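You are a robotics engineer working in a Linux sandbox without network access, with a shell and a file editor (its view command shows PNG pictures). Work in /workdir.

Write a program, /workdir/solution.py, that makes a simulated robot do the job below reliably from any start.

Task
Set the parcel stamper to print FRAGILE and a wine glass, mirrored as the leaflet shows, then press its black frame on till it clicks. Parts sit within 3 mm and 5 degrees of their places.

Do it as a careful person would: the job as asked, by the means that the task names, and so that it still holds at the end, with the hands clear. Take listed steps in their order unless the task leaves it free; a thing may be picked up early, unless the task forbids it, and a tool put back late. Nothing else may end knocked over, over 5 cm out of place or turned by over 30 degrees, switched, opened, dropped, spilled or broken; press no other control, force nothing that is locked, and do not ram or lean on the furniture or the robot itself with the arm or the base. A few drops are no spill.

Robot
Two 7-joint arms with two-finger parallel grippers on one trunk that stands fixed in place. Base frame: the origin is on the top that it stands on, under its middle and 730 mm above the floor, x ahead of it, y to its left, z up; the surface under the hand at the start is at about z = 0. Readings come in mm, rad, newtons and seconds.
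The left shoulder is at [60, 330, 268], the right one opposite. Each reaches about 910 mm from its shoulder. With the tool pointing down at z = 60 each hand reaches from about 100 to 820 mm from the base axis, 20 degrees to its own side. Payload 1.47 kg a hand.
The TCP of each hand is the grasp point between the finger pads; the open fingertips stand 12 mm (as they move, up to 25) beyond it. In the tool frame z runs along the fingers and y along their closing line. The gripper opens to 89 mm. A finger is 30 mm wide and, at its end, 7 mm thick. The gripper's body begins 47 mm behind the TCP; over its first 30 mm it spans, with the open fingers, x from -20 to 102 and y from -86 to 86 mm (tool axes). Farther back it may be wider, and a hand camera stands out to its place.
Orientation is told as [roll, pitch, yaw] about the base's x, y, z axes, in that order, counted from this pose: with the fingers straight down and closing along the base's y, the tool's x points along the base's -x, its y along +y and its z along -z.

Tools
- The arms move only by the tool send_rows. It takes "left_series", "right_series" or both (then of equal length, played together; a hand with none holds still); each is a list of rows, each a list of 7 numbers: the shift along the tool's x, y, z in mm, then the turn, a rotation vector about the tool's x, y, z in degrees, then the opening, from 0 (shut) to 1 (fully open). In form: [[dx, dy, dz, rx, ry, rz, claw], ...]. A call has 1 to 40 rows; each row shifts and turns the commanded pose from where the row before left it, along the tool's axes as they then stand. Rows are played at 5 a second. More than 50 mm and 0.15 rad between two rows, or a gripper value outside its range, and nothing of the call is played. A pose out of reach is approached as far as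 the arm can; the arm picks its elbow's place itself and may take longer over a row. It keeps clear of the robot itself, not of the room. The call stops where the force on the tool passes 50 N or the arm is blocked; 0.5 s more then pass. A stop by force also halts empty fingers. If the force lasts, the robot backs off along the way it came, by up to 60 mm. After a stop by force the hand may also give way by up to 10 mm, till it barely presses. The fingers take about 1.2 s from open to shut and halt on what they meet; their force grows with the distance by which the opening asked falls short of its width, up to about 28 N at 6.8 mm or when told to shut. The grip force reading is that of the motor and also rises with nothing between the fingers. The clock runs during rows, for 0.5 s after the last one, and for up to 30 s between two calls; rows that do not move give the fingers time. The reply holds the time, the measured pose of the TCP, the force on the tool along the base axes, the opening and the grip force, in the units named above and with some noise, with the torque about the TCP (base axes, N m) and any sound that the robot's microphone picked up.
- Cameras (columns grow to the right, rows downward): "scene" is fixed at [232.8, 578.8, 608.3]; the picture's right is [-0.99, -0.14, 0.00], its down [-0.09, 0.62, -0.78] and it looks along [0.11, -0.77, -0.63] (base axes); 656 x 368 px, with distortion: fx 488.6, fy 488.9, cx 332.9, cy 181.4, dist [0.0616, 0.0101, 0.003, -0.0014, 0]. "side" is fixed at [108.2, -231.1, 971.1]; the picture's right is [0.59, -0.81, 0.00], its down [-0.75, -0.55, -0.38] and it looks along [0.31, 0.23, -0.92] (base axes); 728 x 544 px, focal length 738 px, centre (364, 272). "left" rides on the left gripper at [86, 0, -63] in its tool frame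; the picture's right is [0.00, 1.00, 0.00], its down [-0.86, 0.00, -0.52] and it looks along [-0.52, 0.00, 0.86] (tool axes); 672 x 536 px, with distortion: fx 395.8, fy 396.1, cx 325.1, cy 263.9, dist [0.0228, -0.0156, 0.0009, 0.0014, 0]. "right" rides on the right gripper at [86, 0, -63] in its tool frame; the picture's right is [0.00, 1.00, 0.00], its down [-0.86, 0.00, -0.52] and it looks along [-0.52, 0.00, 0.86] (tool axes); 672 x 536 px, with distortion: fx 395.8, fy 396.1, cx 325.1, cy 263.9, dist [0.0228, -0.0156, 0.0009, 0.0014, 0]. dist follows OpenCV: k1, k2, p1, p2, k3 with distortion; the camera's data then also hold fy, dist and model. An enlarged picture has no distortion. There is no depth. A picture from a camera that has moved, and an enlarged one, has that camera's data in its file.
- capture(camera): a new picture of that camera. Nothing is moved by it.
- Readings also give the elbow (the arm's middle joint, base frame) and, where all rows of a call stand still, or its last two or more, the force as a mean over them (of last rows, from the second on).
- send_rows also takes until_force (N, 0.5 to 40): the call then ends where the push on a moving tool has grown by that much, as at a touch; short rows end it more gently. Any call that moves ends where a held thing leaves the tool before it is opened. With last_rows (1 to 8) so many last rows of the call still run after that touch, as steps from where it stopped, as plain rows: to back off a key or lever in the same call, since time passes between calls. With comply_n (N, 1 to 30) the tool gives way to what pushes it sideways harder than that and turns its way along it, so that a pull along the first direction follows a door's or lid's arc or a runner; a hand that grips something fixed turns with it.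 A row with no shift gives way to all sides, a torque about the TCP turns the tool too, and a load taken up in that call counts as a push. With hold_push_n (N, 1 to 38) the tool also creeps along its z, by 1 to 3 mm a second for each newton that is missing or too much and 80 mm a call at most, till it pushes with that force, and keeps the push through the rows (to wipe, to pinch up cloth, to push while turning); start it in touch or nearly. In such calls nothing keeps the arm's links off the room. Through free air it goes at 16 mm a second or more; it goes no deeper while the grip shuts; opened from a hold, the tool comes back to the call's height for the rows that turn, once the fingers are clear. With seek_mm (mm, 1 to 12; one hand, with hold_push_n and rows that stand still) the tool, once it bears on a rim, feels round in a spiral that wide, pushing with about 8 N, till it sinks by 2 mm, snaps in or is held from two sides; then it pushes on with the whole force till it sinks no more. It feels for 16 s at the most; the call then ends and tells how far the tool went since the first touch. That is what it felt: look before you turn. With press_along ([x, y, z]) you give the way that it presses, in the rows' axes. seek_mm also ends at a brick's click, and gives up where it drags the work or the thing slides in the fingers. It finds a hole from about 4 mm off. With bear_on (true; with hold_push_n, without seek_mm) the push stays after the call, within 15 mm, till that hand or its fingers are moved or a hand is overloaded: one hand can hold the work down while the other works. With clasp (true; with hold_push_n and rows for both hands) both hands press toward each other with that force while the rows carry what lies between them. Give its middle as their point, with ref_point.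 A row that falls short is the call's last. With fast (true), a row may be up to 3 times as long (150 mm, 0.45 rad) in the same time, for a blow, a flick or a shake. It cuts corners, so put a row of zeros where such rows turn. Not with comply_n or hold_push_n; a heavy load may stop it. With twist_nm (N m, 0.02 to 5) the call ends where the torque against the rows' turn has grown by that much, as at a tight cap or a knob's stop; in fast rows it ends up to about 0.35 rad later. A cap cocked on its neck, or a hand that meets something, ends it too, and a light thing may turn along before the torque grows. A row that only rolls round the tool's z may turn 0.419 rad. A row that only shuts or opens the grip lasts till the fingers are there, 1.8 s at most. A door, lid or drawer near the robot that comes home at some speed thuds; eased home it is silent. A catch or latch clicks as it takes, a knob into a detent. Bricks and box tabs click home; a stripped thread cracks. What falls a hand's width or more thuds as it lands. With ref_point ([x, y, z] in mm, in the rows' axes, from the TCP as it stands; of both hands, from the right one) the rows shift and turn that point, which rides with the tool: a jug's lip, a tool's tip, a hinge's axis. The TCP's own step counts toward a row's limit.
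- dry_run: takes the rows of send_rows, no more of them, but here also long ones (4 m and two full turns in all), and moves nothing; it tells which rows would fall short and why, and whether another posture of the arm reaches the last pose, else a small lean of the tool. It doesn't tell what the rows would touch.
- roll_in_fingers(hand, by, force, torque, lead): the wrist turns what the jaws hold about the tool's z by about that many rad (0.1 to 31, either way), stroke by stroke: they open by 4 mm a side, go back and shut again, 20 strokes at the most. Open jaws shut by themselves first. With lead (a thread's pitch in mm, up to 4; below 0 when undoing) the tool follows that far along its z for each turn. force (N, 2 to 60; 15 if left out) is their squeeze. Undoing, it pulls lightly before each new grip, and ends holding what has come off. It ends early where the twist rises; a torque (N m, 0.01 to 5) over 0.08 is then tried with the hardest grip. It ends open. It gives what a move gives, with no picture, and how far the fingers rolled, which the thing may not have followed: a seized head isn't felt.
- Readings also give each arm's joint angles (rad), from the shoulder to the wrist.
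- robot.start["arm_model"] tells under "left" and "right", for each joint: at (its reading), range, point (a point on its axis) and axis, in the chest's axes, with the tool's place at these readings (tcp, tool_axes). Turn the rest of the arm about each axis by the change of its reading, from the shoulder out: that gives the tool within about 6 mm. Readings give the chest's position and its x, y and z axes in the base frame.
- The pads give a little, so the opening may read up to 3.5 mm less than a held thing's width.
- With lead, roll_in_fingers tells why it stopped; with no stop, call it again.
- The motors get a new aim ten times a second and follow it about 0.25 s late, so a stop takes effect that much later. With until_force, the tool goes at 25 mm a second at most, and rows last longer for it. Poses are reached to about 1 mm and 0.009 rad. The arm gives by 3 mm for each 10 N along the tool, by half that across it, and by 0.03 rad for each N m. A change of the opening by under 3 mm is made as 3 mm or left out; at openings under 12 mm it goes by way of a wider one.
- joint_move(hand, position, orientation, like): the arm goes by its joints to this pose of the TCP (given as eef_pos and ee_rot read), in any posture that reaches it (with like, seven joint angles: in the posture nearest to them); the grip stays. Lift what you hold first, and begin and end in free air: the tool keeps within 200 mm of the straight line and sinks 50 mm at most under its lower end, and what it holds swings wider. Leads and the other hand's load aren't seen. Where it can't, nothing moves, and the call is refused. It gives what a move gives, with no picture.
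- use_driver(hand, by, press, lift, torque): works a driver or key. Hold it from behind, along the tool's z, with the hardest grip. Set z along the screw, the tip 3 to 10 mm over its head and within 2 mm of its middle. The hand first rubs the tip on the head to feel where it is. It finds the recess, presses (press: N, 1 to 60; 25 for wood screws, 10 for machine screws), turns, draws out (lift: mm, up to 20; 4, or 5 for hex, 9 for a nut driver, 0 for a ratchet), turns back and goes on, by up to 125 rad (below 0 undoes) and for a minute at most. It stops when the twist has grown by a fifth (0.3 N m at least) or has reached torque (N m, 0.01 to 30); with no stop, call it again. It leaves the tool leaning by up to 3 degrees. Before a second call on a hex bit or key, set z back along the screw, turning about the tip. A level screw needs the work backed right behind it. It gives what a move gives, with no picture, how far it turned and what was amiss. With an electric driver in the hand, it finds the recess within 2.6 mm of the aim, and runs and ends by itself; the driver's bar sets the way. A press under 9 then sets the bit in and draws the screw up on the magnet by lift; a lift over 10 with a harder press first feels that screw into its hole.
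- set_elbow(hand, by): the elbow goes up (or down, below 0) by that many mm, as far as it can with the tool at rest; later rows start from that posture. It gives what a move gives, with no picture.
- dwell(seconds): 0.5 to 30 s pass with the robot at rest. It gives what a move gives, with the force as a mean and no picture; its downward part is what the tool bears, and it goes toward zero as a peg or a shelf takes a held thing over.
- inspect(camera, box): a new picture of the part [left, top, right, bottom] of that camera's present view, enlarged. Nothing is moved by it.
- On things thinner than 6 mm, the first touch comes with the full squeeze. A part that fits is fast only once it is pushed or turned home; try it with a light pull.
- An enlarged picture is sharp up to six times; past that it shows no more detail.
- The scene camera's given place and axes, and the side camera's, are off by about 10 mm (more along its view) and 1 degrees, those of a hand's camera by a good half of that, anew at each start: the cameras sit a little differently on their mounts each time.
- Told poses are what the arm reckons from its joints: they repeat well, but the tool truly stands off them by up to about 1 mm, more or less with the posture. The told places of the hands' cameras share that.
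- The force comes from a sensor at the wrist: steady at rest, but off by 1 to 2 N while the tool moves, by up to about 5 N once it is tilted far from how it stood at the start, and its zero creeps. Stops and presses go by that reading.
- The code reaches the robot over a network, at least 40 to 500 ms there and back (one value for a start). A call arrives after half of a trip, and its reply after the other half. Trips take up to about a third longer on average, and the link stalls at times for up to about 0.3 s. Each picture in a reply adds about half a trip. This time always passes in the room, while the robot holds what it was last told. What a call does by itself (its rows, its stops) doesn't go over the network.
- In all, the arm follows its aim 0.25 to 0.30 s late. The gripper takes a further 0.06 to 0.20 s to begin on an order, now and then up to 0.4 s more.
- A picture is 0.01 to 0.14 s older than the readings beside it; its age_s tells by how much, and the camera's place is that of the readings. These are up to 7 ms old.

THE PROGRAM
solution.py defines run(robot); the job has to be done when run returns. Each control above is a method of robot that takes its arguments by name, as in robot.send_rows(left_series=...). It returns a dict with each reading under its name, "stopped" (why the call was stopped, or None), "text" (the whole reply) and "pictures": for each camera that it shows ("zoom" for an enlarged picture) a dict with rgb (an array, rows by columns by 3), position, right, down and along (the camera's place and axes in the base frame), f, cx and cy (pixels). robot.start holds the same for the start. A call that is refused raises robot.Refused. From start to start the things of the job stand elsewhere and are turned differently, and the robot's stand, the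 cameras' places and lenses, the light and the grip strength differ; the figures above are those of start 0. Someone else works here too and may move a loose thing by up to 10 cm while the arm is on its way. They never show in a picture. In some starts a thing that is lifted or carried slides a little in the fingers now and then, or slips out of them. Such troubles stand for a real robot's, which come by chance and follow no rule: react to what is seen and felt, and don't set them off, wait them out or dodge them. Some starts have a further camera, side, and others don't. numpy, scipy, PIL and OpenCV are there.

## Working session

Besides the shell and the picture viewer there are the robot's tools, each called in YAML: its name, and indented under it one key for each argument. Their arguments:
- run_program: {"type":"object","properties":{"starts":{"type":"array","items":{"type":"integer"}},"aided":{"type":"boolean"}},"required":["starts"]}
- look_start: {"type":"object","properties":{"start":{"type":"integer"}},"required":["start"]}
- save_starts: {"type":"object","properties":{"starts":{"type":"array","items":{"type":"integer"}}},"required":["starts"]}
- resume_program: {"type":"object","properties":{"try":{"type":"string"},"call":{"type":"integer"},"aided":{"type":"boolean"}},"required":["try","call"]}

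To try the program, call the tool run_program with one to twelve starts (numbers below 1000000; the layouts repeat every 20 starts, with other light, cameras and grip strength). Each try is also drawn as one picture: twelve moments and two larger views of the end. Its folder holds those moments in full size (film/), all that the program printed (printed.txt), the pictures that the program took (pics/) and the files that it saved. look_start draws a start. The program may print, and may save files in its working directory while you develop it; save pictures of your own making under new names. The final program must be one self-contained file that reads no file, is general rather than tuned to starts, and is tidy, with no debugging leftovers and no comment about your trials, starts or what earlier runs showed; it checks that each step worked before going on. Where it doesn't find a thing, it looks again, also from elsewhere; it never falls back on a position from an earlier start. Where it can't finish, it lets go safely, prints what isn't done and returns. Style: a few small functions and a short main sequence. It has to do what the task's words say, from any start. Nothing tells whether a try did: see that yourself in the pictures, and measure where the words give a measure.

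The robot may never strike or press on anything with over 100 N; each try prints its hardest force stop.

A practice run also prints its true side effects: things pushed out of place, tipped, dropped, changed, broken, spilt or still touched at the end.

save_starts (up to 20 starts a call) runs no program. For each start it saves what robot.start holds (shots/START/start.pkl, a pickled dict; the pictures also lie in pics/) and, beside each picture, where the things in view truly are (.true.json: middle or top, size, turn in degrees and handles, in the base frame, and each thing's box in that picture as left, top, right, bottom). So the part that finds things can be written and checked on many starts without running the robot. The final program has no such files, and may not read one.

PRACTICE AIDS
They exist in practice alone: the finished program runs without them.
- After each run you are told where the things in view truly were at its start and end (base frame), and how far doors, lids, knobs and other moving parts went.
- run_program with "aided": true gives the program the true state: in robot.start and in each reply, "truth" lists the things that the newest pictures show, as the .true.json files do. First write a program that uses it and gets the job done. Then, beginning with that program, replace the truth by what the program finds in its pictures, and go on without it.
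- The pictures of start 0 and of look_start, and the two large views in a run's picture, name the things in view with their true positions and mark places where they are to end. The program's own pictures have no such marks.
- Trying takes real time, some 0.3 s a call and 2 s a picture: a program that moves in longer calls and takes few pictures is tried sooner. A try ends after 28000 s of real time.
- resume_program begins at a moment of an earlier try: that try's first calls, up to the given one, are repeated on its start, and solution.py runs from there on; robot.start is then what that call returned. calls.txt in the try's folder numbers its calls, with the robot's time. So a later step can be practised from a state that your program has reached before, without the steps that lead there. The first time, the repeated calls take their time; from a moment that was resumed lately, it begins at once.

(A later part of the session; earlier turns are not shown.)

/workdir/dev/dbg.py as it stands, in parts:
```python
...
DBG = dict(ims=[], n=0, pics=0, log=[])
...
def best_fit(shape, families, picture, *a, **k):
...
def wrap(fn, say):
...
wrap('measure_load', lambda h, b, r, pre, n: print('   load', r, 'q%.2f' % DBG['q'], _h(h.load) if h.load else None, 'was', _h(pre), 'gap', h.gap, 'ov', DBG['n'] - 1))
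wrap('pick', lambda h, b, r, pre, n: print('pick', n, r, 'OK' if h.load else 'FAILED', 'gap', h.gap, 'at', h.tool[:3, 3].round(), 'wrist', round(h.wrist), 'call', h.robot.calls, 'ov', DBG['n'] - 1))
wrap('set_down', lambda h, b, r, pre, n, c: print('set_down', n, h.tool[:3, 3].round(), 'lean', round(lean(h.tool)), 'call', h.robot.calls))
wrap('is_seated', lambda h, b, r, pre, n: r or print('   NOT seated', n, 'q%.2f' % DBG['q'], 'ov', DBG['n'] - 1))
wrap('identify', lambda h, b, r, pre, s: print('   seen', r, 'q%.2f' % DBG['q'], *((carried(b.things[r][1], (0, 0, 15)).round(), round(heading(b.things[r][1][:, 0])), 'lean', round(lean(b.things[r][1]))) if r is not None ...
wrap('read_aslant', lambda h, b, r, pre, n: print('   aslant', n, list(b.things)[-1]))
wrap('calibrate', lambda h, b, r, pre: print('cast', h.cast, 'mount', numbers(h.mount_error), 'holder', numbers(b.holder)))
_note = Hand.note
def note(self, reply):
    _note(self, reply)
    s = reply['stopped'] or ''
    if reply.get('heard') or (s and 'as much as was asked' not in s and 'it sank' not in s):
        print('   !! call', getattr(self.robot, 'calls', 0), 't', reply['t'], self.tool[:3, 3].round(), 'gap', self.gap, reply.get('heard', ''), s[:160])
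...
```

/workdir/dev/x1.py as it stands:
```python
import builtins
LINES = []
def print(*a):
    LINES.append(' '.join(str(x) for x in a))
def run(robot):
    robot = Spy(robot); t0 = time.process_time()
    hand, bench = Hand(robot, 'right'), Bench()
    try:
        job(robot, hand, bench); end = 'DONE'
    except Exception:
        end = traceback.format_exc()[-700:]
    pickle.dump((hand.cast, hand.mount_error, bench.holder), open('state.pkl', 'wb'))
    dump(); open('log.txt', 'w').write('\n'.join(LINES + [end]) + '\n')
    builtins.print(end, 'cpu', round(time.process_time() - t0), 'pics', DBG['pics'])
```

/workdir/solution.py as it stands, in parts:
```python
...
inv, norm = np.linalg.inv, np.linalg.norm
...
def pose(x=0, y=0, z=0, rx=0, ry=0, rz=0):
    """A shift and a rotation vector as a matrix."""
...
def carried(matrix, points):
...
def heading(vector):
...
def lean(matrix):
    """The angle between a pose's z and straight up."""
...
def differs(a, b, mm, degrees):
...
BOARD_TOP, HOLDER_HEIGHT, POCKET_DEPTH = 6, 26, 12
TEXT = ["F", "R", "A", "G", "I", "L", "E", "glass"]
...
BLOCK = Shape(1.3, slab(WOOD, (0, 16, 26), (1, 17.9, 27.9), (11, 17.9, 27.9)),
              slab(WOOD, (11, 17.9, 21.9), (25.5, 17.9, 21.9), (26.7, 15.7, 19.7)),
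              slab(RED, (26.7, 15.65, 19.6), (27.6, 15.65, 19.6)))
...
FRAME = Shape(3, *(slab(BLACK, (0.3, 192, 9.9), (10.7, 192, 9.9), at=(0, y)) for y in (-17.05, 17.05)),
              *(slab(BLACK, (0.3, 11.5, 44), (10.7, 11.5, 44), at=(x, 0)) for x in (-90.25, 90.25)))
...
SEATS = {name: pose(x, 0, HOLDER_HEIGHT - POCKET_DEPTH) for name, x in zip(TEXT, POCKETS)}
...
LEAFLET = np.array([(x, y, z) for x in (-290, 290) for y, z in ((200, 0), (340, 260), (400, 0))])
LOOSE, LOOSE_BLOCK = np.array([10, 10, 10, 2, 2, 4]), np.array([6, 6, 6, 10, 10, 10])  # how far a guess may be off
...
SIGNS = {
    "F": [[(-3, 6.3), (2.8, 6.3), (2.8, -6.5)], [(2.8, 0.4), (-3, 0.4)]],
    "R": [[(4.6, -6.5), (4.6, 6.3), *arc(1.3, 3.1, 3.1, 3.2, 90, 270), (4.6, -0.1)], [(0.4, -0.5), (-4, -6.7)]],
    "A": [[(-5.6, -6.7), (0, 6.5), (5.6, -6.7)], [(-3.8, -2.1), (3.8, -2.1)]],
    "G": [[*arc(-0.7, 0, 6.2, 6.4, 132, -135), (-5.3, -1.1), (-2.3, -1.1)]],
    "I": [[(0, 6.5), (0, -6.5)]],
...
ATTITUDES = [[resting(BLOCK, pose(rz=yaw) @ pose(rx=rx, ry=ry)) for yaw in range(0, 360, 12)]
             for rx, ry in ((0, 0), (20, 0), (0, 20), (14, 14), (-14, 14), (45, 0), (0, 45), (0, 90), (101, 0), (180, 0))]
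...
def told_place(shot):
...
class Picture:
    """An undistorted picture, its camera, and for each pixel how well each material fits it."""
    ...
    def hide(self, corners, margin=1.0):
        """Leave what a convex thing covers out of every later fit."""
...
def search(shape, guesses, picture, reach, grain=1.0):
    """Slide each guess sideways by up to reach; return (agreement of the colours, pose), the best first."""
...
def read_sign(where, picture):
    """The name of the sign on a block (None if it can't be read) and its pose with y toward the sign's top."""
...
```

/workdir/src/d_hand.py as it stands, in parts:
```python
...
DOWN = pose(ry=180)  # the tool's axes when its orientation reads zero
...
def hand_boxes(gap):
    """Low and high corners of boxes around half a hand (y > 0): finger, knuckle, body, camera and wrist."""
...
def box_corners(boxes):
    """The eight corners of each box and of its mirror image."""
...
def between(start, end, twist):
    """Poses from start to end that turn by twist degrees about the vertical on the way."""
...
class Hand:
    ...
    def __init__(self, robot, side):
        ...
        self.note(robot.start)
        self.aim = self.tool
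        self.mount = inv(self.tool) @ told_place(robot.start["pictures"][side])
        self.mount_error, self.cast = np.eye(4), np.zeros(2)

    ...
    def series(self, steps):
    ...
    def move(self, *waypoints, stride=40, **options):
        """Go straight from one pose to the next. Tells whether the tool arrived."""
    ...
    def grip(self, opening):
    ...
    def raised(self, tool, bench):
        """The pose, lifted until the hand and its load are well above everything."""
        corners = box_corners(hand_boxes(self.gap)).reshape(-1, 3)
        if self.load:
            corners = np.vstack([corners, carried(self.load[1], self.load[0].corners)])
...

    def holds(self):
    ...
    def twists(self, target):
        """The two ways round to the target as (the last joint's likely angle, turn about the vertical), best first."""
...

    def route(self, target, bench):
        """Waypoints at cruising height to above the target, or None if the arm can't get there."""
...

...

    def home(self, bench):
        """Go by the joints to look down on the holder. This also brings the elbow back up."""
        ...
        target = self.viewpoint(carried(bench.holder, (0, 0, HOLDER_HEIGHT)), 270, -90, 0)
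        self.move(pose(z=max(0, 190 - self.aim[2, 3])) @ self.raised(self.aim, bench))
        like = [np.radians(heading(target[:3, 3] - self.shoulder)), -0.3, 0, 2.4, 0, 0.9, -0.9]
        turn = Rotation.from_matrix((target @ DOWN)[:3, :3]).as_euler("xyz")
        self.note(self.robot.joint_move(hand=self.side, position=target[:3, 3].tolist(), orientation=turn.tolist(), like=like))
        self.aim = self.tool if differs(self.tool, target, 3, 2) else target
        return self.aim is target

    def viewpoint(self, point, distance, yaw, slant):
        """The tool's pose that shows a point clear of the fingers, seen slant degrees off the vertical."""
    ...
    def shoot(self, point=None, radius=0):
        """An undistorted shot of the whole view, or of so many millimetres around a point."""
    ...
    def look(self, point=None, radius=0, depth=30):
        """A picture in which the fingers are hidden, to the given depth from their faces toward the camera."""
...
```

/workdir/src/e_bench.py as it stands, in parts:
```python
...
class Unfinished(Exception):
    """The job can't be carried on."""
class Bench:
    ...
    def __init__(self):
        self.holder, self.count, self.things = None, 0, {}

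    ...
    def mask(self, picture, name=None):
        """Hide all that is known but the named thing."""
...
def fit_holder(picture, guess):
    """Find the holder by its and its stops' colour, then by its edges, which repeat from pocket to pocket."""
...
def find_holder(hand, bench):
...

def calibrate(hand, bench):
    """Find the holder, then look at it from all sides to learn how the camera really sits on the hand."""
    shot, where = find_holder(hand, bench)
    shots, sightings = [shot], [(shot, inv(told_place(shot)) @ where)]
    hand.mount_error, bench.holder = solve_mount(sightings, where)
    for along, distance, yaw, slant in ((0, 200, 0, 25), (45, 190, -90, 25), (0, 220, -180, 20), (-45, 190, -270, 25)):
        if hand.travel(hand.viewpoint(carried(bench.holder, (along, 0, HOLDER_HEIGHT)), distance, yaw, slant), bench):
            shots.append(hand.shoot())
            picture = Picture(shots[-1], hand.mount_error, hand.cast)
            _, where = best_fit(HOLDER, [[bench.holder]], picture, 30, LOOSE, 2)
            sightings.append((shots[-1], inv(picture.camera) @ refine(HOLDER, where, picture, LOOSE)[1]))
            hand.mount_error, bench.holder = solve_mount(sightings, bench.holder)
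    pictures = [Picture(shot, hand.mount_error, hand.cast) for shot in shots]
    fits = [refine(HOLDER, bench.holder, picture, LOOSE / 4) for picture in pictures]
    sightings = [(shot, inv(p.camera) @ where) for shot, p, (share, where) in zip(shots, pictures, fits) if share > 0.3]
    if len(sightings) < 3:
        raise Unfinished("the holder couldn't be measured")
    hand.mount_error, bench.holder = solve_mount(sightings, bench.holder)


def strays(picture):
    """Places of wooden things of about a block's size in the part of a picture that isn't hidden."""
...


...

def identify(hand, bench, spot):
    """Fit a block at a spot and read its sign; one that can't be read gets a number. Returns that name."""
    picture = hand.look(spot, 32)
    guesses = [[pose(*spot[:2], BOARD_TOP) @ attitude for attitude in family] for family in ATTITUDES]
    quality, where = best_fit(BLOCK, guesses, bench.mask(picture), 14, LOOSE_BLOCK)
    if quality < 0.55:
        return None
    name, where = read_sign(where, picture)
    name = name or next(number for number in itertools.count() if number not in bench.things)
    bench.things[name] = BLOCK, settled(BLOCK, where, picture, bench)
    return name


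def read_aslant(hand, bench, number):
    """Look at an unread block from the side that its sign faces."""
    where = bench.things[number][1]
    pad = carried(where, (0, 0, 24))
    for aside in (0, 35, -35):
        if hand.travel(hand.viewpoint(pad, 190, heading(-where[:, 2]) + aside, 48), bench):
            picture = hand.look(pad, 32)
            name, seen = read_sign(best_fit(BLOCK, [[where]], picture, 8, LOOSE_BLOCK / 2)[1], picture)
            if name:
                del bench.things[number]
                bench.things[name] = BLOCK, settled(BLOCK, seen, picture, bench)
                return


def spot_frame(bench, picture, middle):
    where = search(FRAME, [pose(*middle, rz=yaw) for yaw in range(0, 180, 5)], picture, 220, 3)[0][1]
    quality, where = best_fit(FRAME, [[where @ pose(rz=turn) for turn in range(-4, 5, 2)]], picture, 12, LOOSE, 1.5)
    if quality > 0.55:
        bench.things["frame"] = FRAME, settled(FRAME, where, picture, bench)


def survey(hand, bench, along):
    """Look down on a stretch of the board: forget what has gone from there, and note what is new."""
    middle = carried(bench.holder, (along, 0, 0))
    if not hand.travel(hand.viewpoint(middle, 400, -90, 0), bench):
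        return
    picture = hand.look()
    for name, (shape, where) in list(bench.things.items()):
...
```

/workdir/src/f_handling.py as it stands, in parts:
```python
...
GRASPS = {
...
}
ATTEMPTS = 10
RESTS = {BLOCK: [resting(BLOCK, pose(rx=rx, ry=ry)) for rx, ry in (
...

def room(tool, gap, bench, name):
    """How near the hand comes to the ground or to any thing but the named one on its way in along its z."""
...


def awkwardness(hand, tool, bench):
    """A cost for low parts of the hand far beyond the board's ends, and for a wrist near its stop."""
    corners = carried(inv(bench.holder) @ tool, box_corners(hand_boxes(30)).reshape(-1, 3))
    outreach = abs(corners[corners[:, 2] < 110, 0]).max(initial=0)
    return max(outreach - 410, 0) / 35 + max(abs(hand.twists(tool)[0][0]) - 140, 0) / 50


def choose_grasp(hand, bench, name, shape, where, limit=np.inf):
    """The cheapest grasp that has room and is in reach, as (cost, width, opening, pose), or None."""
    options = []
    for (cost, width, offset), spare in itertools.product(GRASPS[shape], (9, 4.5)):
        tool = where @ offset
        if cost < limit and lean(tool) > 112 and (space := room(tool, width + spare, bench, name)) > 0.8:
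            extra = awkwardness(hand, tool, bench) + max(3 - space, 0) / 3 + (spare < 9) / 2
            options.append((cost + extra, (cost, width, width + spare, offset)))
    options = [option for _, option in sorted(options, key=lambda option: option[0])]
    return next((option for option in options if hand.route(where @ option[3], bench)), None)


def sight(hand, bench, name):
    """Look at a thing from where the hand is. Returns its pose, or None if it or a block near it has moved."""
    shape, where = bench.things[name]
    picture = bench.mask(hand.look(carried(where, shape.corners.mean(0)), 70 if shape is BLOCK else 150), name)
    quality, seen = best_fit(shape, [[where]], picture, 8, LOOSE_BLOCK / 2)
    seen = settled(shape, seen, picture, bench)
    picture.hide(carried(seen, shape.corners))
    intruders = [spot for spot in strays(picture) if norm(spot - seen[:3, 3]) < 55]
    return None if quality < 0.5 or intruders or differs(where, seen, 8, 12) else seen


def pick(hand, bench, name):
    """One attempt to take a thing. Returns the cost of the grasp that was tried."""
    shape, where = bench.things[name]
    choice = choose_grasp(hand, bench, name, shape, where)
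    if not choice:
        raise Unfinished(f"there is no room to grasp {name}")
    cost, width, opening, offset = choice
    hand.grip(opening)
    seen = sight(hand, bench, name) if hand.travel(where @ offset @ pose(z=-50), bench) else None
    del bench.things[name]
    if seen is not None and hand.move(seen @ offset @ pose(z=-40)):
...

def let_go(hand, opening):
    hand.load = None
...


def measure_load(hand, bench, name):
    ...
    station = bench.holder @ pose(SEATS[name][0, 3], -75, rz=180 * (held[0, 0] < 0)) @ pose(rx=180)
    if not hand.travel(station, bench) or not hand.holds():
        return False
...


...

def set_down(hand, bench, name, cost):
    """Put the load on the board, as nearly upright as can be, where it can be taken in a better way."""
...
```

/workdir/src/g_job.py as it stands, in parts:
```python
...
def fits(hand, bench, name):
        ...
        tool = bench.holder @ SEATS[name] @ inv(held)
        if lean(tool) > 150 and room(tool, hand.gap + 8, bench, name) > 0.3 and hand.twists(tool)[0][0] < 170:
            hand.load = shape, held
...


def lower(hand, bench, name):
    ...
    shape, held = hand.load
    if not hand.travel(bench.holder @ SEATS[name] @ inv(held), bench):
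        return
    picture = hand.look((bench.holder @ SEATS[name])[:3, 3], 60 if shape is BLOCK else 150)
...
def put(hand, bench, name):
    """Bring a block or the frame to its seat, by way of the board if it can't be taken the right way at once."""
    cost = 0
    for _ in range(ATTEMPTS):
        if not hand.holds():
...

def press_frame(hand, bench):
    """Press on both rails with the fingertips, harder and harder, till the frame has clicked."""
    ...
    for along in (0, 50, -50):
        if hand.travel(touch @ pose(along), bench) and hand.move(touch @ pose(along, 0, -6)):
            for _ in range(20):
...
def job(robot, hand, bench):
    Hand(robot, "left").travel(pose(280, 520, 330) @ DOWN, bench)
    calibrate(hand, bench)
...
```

```bash
cd /workdir; python3 - <<'E'
def sub(path, old, new):
    s=open(path).read(); assert s.count(old)==1, (path, old[:50], s.count(old)); open(path,'w').write(s.replace(old,new))
def cut(path, a, b, new):
    s=open(path).read(); i=s.index(a); j=s.index(b,i) if b else len(s); open(path,'w').write(s[:i]+new+s[j:])

cut('src/d_hand.py','    def route(self','    def home(self','''    def route(self, bench, target, *onward):
        """Waypoints up, across and down to the target, but not below cruising height. None if the arm can't
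        follow them, or can't go straight on from there."""
        for _, twist in self.twists(target):
            waypoints = [self.raised(tool, bench) for tool in between(self.aim, self.raised(target, bench), twist)]
            poses = [self.aim, *waypoints, *onward]
            trial = self.robot.dry_run(**self.series(inv(a) @ b for a, b in zip(poses, poses[1:])))
            if "every row is in reach" in trial["text"]:
                return waypoints
        return None

    def follow(self, route):
        return (not differs(self.aim, route[0], 1, 1) or self.move(route[0])) and self.move(*route[1:])

    def travel(self, bench, target, *onward):
        """Follow a route to the target, if need be by way of home. Tells whether the hand got there."""
        route = self.route(bench, target, *onward) or self.home(bench) and self.route(bench, target, *onward)
        return bool(route) and self.follow(route)

''')
sub('src/d_hand.py','corners = box_corners(hand_boxes(self.gap)).reshape(-1, 3)\n        if self.load','corners = box_corners(hand_boxes(32)).reshape(-1, 3)\n        if self.load')

cut('src/e_bench.py','def calibrate','def strays','''def calibrate(hand, bench):
    """Find the holder, then look at it from all sides to learn how the camera really sits on the hand."""
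    shot, where = find_holder(hand, bench)
    sightings = [(shot, inv(told_place(shot)) @ where)]
    hand.mount_error, bench.holder = solve_mount(sightings, where)
    for along, distance, yaw, slant in ((0, 200, 0, 25), (45, 190, -90, 25), (0, 220, -180, 20), (-45, 190, -270, 25)):
        if hand.travel(bench, hand.viewpoint(carried(bench.holder, (along, 0, HOLDER_HEIGHT)), distance, yaw, slant)):
            shot = hand.shoot()
            picture = Picture(shot, hand.mount_error, hand.cast)
            share, where = fit_holder(picture, bench.holder)
            if share > 0.55:
                sightings.append((shot, inv(picture.camera) @ where))
                hand.mount_error, bench.holder = solve_mount(sightings, bench.holder)
    if len(sightings) < 3:
        raise Unfinished("the holder couldn't be measured")


''')
cut('src/e_bench.py','def identify',None,'''def identify(hand, bench, spot):
    """Fit a block at a spot and note it by its sign, or by a number if that can't be read. Tells whether it is one."""
    picture = hand.look(spot, 32)
    guesses = [[pose(*spot[:2], BOARD_TOP) @ attitude for attitude in family] for family in ATTITUDES]
    quality, where = best_fit(BLOCK, guesses, bench.mask(picture), 14, LOOSE_BLOCK)
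    if quality > 0.55:
        name, where = read_sign(where, picture)
        bench.things[name or next(bench.numbers)] = BLOCK, settled(BLOCK, where, picture, bench)
    return quality > 0.55


def spot_frame(bench, picture, middle):
    where = search(FRAME, [pose(*middle, rz=yaw) for yaw in range(0, 180, 5)], picture, 220, 3)[0][1]
    quality, where = best_fit(FRAME, [[where @ pose(rz=turn) for turn in range(-4, 5, 2)]], picture, 12, LOOSE, 1.5)
    if quality > 0.55:
        bench.things["frame"] = FRAME, settled(FRAME, where, picture, bench)


def survey(hand, bench, along):
    """Look down on a stretch of the board: forget what has gone from there, and note what is new."""
    middle = carried(bench.holder, (along, 0, 0))
    if not hand.travel(bench, hand.viewpoint(middle, 400, -90, 0)):
        return
    picture = hand.look()
    for name, (shape, where) in list(bench.things.items()):
        if abs(bench.along(where[:3, 3]) - along) < 140 and search(shape, [where], picture, 3)[0][0] < 0.3:
            del bench.things[name]
    bench.mask(picture).hide(carried(bench.holder, LEAFLET))
    if "frame" not in bench.things:
        spot_frame(bench, picture, middle)
    for spot in strays(picture):
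        x, y, _ = carried(inv(bench.holder), spot)
        blocks = [carried(where, (0, 0, 14)) for shape, where in bench.things.values() if shape is BLOCK]
        if abs(x - along) < 145 and -260 < y < 185 and all(norm(block - spot) > 17 for block in blocks):
            identify(hand, bench, spot)


def find(hand, bench, name, near):
    """Look for a thing, first near a place, then all along the board. Returns its name, or the number of a block
    that can't be read as it lies but must be one of those that are missing."""
    for along in (np.clip(bench.along(near), -330, 330), 0, 265, -265, 130, -130, 380, -380, None):
        unread = [key for key in bench.things if key not in SIGNS and key != "frame"]
        missing = [sign for sign in TEXT[bench.count:] if sign not in bench.things]
        if name in bench.things:
            return name
        if name in missing and len(unread) >= (1 if along is None else len(missing)):
            return unread[-1]
        if along is not None:
            survey(hand, bench, along)
    raise Unfinished(f"{name} wasn't found")
''')
sub('src/e_bench.py','self.holder, self.count, self.things = None, 0, {}','self.holder, self.count, self.things, self.numbers = None, 0, {}, itertools.count(1)')

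cut('src/f_handling.py','def awkwardness','def let_go','''def awkwardness(hand, tool, bench):
    """A cost for low parts of the hand far beyond the board's ends, a folded or stretched arm, and a twisted wrist."""
    corners = carried(inv(bench.holder) @ tool, box_corners(hand_boxes(30)).reshape(-1, 3))
    outreach = abs(corners[corners[:, 2] < 110, 0]).max(initial=0)
    stretch = norm(carried(tool, (0, 0, -247)) - hand.shoulder)
    excess = np.array([outreach - 410, 310 - stretch, stretch - 680, abs(hand.twists(tool)[0][0]) - 140])
    return np.maximum(excess, 0) @ (1 / 35, 1 / 60, 1 / 30, 1 / 50)


def grasps(hand, bench, name, shape, where, tried=(), limit=np.inf):
    """The grasps that have room, as (cost, number, opening), the cheapest first. Each earlier try adds to the cost."""
    options = []
    for (number, (cost, width, offset)), spare in itertools.product(enumerate(GRASPS[shape]), (9, 4.5)):
        tool = where @ offset
        if cost < limit and lean(tool) > 112 and (space := room(tool, width + spare, bench, name)) > 0.8:
            cost += awkwardness(hand, tool, bench) + max(3 - space, 0) / 3 + (spare < 9) / 2 + 0.7 * tried.count(number)
            options.append((cost, number, width + spare))
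    return sorted(option for option in options if option[0] < limit)


def sight(hand, bench, name):
    """Look at a thing from where the hand is. Returns its pose, or None if it has moved or got a new neighbour."""
    shape, where = bench.things[name]
    picture = bench.mask(hand.look(carried(where, shape.corners.mean(0)), 70 if shape is BLOCK else 150), name)
    quality, seen = best_fit(shape, [[where]], picture, 8, LOOSE_BLOCK / 2)
    seen = settled(shape, seen, picture, bench)
    if quality < 0.5 or differs(where, seen, 8, 12):
        return None
    bench.things[name] = shape, seen
    picture.hide(carried(seen, shape.corners))
    neighbours = [spot for spot in strays(picture) if norm(spot - seen[:3, 3]) < 55]
    return None if any(identify(hand, bench, spot) for spot in neighbours) else seen


def pick(hand, bench, name, tried):
    """One attempt to take a thing, in the cheapest way that is in reach. Returns the cost of that grasp."""
    shape, where = bench.things[name]
    for _, number, opening in grasps(hand, bench, name, shape, where, tried):
        cost, width, offset = GRASPS[shape][number]
        if route := hand.route(bench, where @ offset @ pose(z=-50), where @ offset @ pose(z=-40), where @ offset):
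            break
    else:
        raise Unfinished(f"there is no way to grasp {name}")
    tried.append(number)
    hand.grip(opening)
    seen = sight(hand, bench, name) if hand.follow(route) else None
    del bench.things[name]
    if seen is not None and hand.move(seen @ offset @ pose(z=-40)):
        if hand.move(seen @ offset, stride=3, until_force=6):
            hand.grip(0)
        if hand.opening == 0 and -4 < hand.gap - width < 2:
            hand.load = shape, inv(offset)
            hand.move(pose(z=30) @ hand.aim)
        else:
            let_go(hand, opening)
    return cost


''')
sub('src/f_handling.py','hand.travel(station, bench)','hand.travel(bench, station)')
sub('src/f_handling.py','ATTEMPTS = 10','ATTEMPTS = 16')
cut('src/f_handling.py','def set_down',None,'''def set_down(hand, bench, cost):
    """Put the load on the board, as nearly upright as can be, where it can be taken in a better way."""
    shape, held = hand.load
    opening = hand.gap + 9
    for rest, spot, yaw in itertools.product(RESTS[shape], free_spots(bench), range(-90, 270, 45)):
        where = pose(*spot, rz=yaw) @ rest
        tool = where @ inv(held)
        if (lean(tool) > 112 and awkwardness(hand, tool, bench) < 0.5 and room(tool, opening, bench) > 2
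                and grasps(hand, bench, None, shape, where, limit=max(cost - 1, 1))
                and (route := hand.route(bench, tool, tool))):
            if hand.follow(route) and hand.move(pose(z=12) @ tool):
                hand.move(pose(z=-5) @ tool, stride=1, until_force=4)
                let_go(hand, opening)
            return
    raise Unfinished("there is no room to set a part down")
''')
sub('src/f_handling.py','def room(tool, gap, bench, name):','def room(tool, gap, bench, name=None):')
sub('src/g_job.py','''    if not hand.travel(bench.holder @ SEATS[name] @ inv(held), bench):
''','''    target = bench.holder @ SEATS[name] @ inv(held)
    if not hand.travel(bench, target, target):
''')
cut('src/g_job.py','    cost = 0\n','def press_frame','''    taken, cost, tried = None, 0, []
    for _ in range(ATTEMPTS):
        if not hand.holds():
            near = hand.tool[:3, 3]
            hand.home(bench)
            if name not in bench.things and is_seated(hand, bench, name):
                return
            taken = find(hand, bench, name, near)
            hand.home(bench)
            cost = pick(hand, bench, taken, tried)
        if hand.holds() and measure_load(hand, bench, name) and taken == name and fits(hand, bench, name):
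            lower(hand, bench, name)
        elif hand.holds():
            set_down(hand, bench, cost)
    raise Unfinished(f"{name} couldn't be put in place")


''')
sub('src/g_job.py','hand.travel(touch @ pose(along), bench)','hand.travel(bench, touch @ pose(along))')
sub('src/g_job.py','travel(pose(280, 520, 330) @ DOWN, bench)','travel(bench, pose(280, 520, 330) @ DOWN)')
sub('src/g_job.py','room(tool, hand.gap + 8, bench, name)','room(tool, hand.gap + 8, bench)')
# home: skip the joint move when already there
sub('src/d_hand.py','''        self.move(pose(z=max(0, 190 - self.aim[2, 3])) @ self.raised(self.aim, bench))
''','''        if self.aim is self.homed:
            return True
        self.move(pose(z=max(0, 190 - self.aim[2, 3])) @ self.raised(self.aim, bench))
''')
sub('src/d_hand.py','''        self.aim = self.tool if differs(self.tool, target, 3, 2) else target
        return self.aim is target
''','''        self.aim, self.homed = self.tool if differs(self.tool, target, 3, 2) else target, target
        return self.aim is self.homed
''')
sub('src/d_hand.py','self.aim = self.tool\n        self.mount =','self.aim, self.homed = self.tool, None\n        self.mount =')
sub('dev/dbg.py',"wrap('pick', lambda h, b, r, pre, n:","wrap('pick', lambda h, b, r, pre, n, t:")
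sub('dev/dbg.py',"print('pick', n, r,","print('pick', n, r, t[-1], 't', DBG['t'],")
sub('dev/dbg.py',"lambda h, b, r, pre, n, c: print('set_down', n,","lambda h, b, r, pre, c: print('set_down', c,")
cut('dev/dbg.py',"wrap('identify'","wrap('calibrate'",'''_identify = identify
def identify(h, b, s):
    before = dict(b.things); r = _identify(h, b, s)
    new = [k for k in b.things if b.things[k] is not before.get(k)]
    print('   seen', new, 'q%.2f' % DBG['q'], *((carried(b.things[new[0]][1], (0, 0, 15)).round(), round(heading(b.things[new[0]][1][:, 0])), 'lean', round(lean(b.things[new[0]][1]))) if new else (s.round(),)), 'ov', DBG['n'] - 1)
    return r
''')
sub('dev/dbg.py',"    s = reply['stopped'] or ''\n","    s = reply['stopped'] or ''; DBG['t'] = reply['t']\n")
E
python3 dev/build.py dev/dbg.py dev/x1.py; python3 -m pyflakes solution.py 2>/dev/null | head; python3 -c "import solution"; nproc
```

```text
951 lines
2
```

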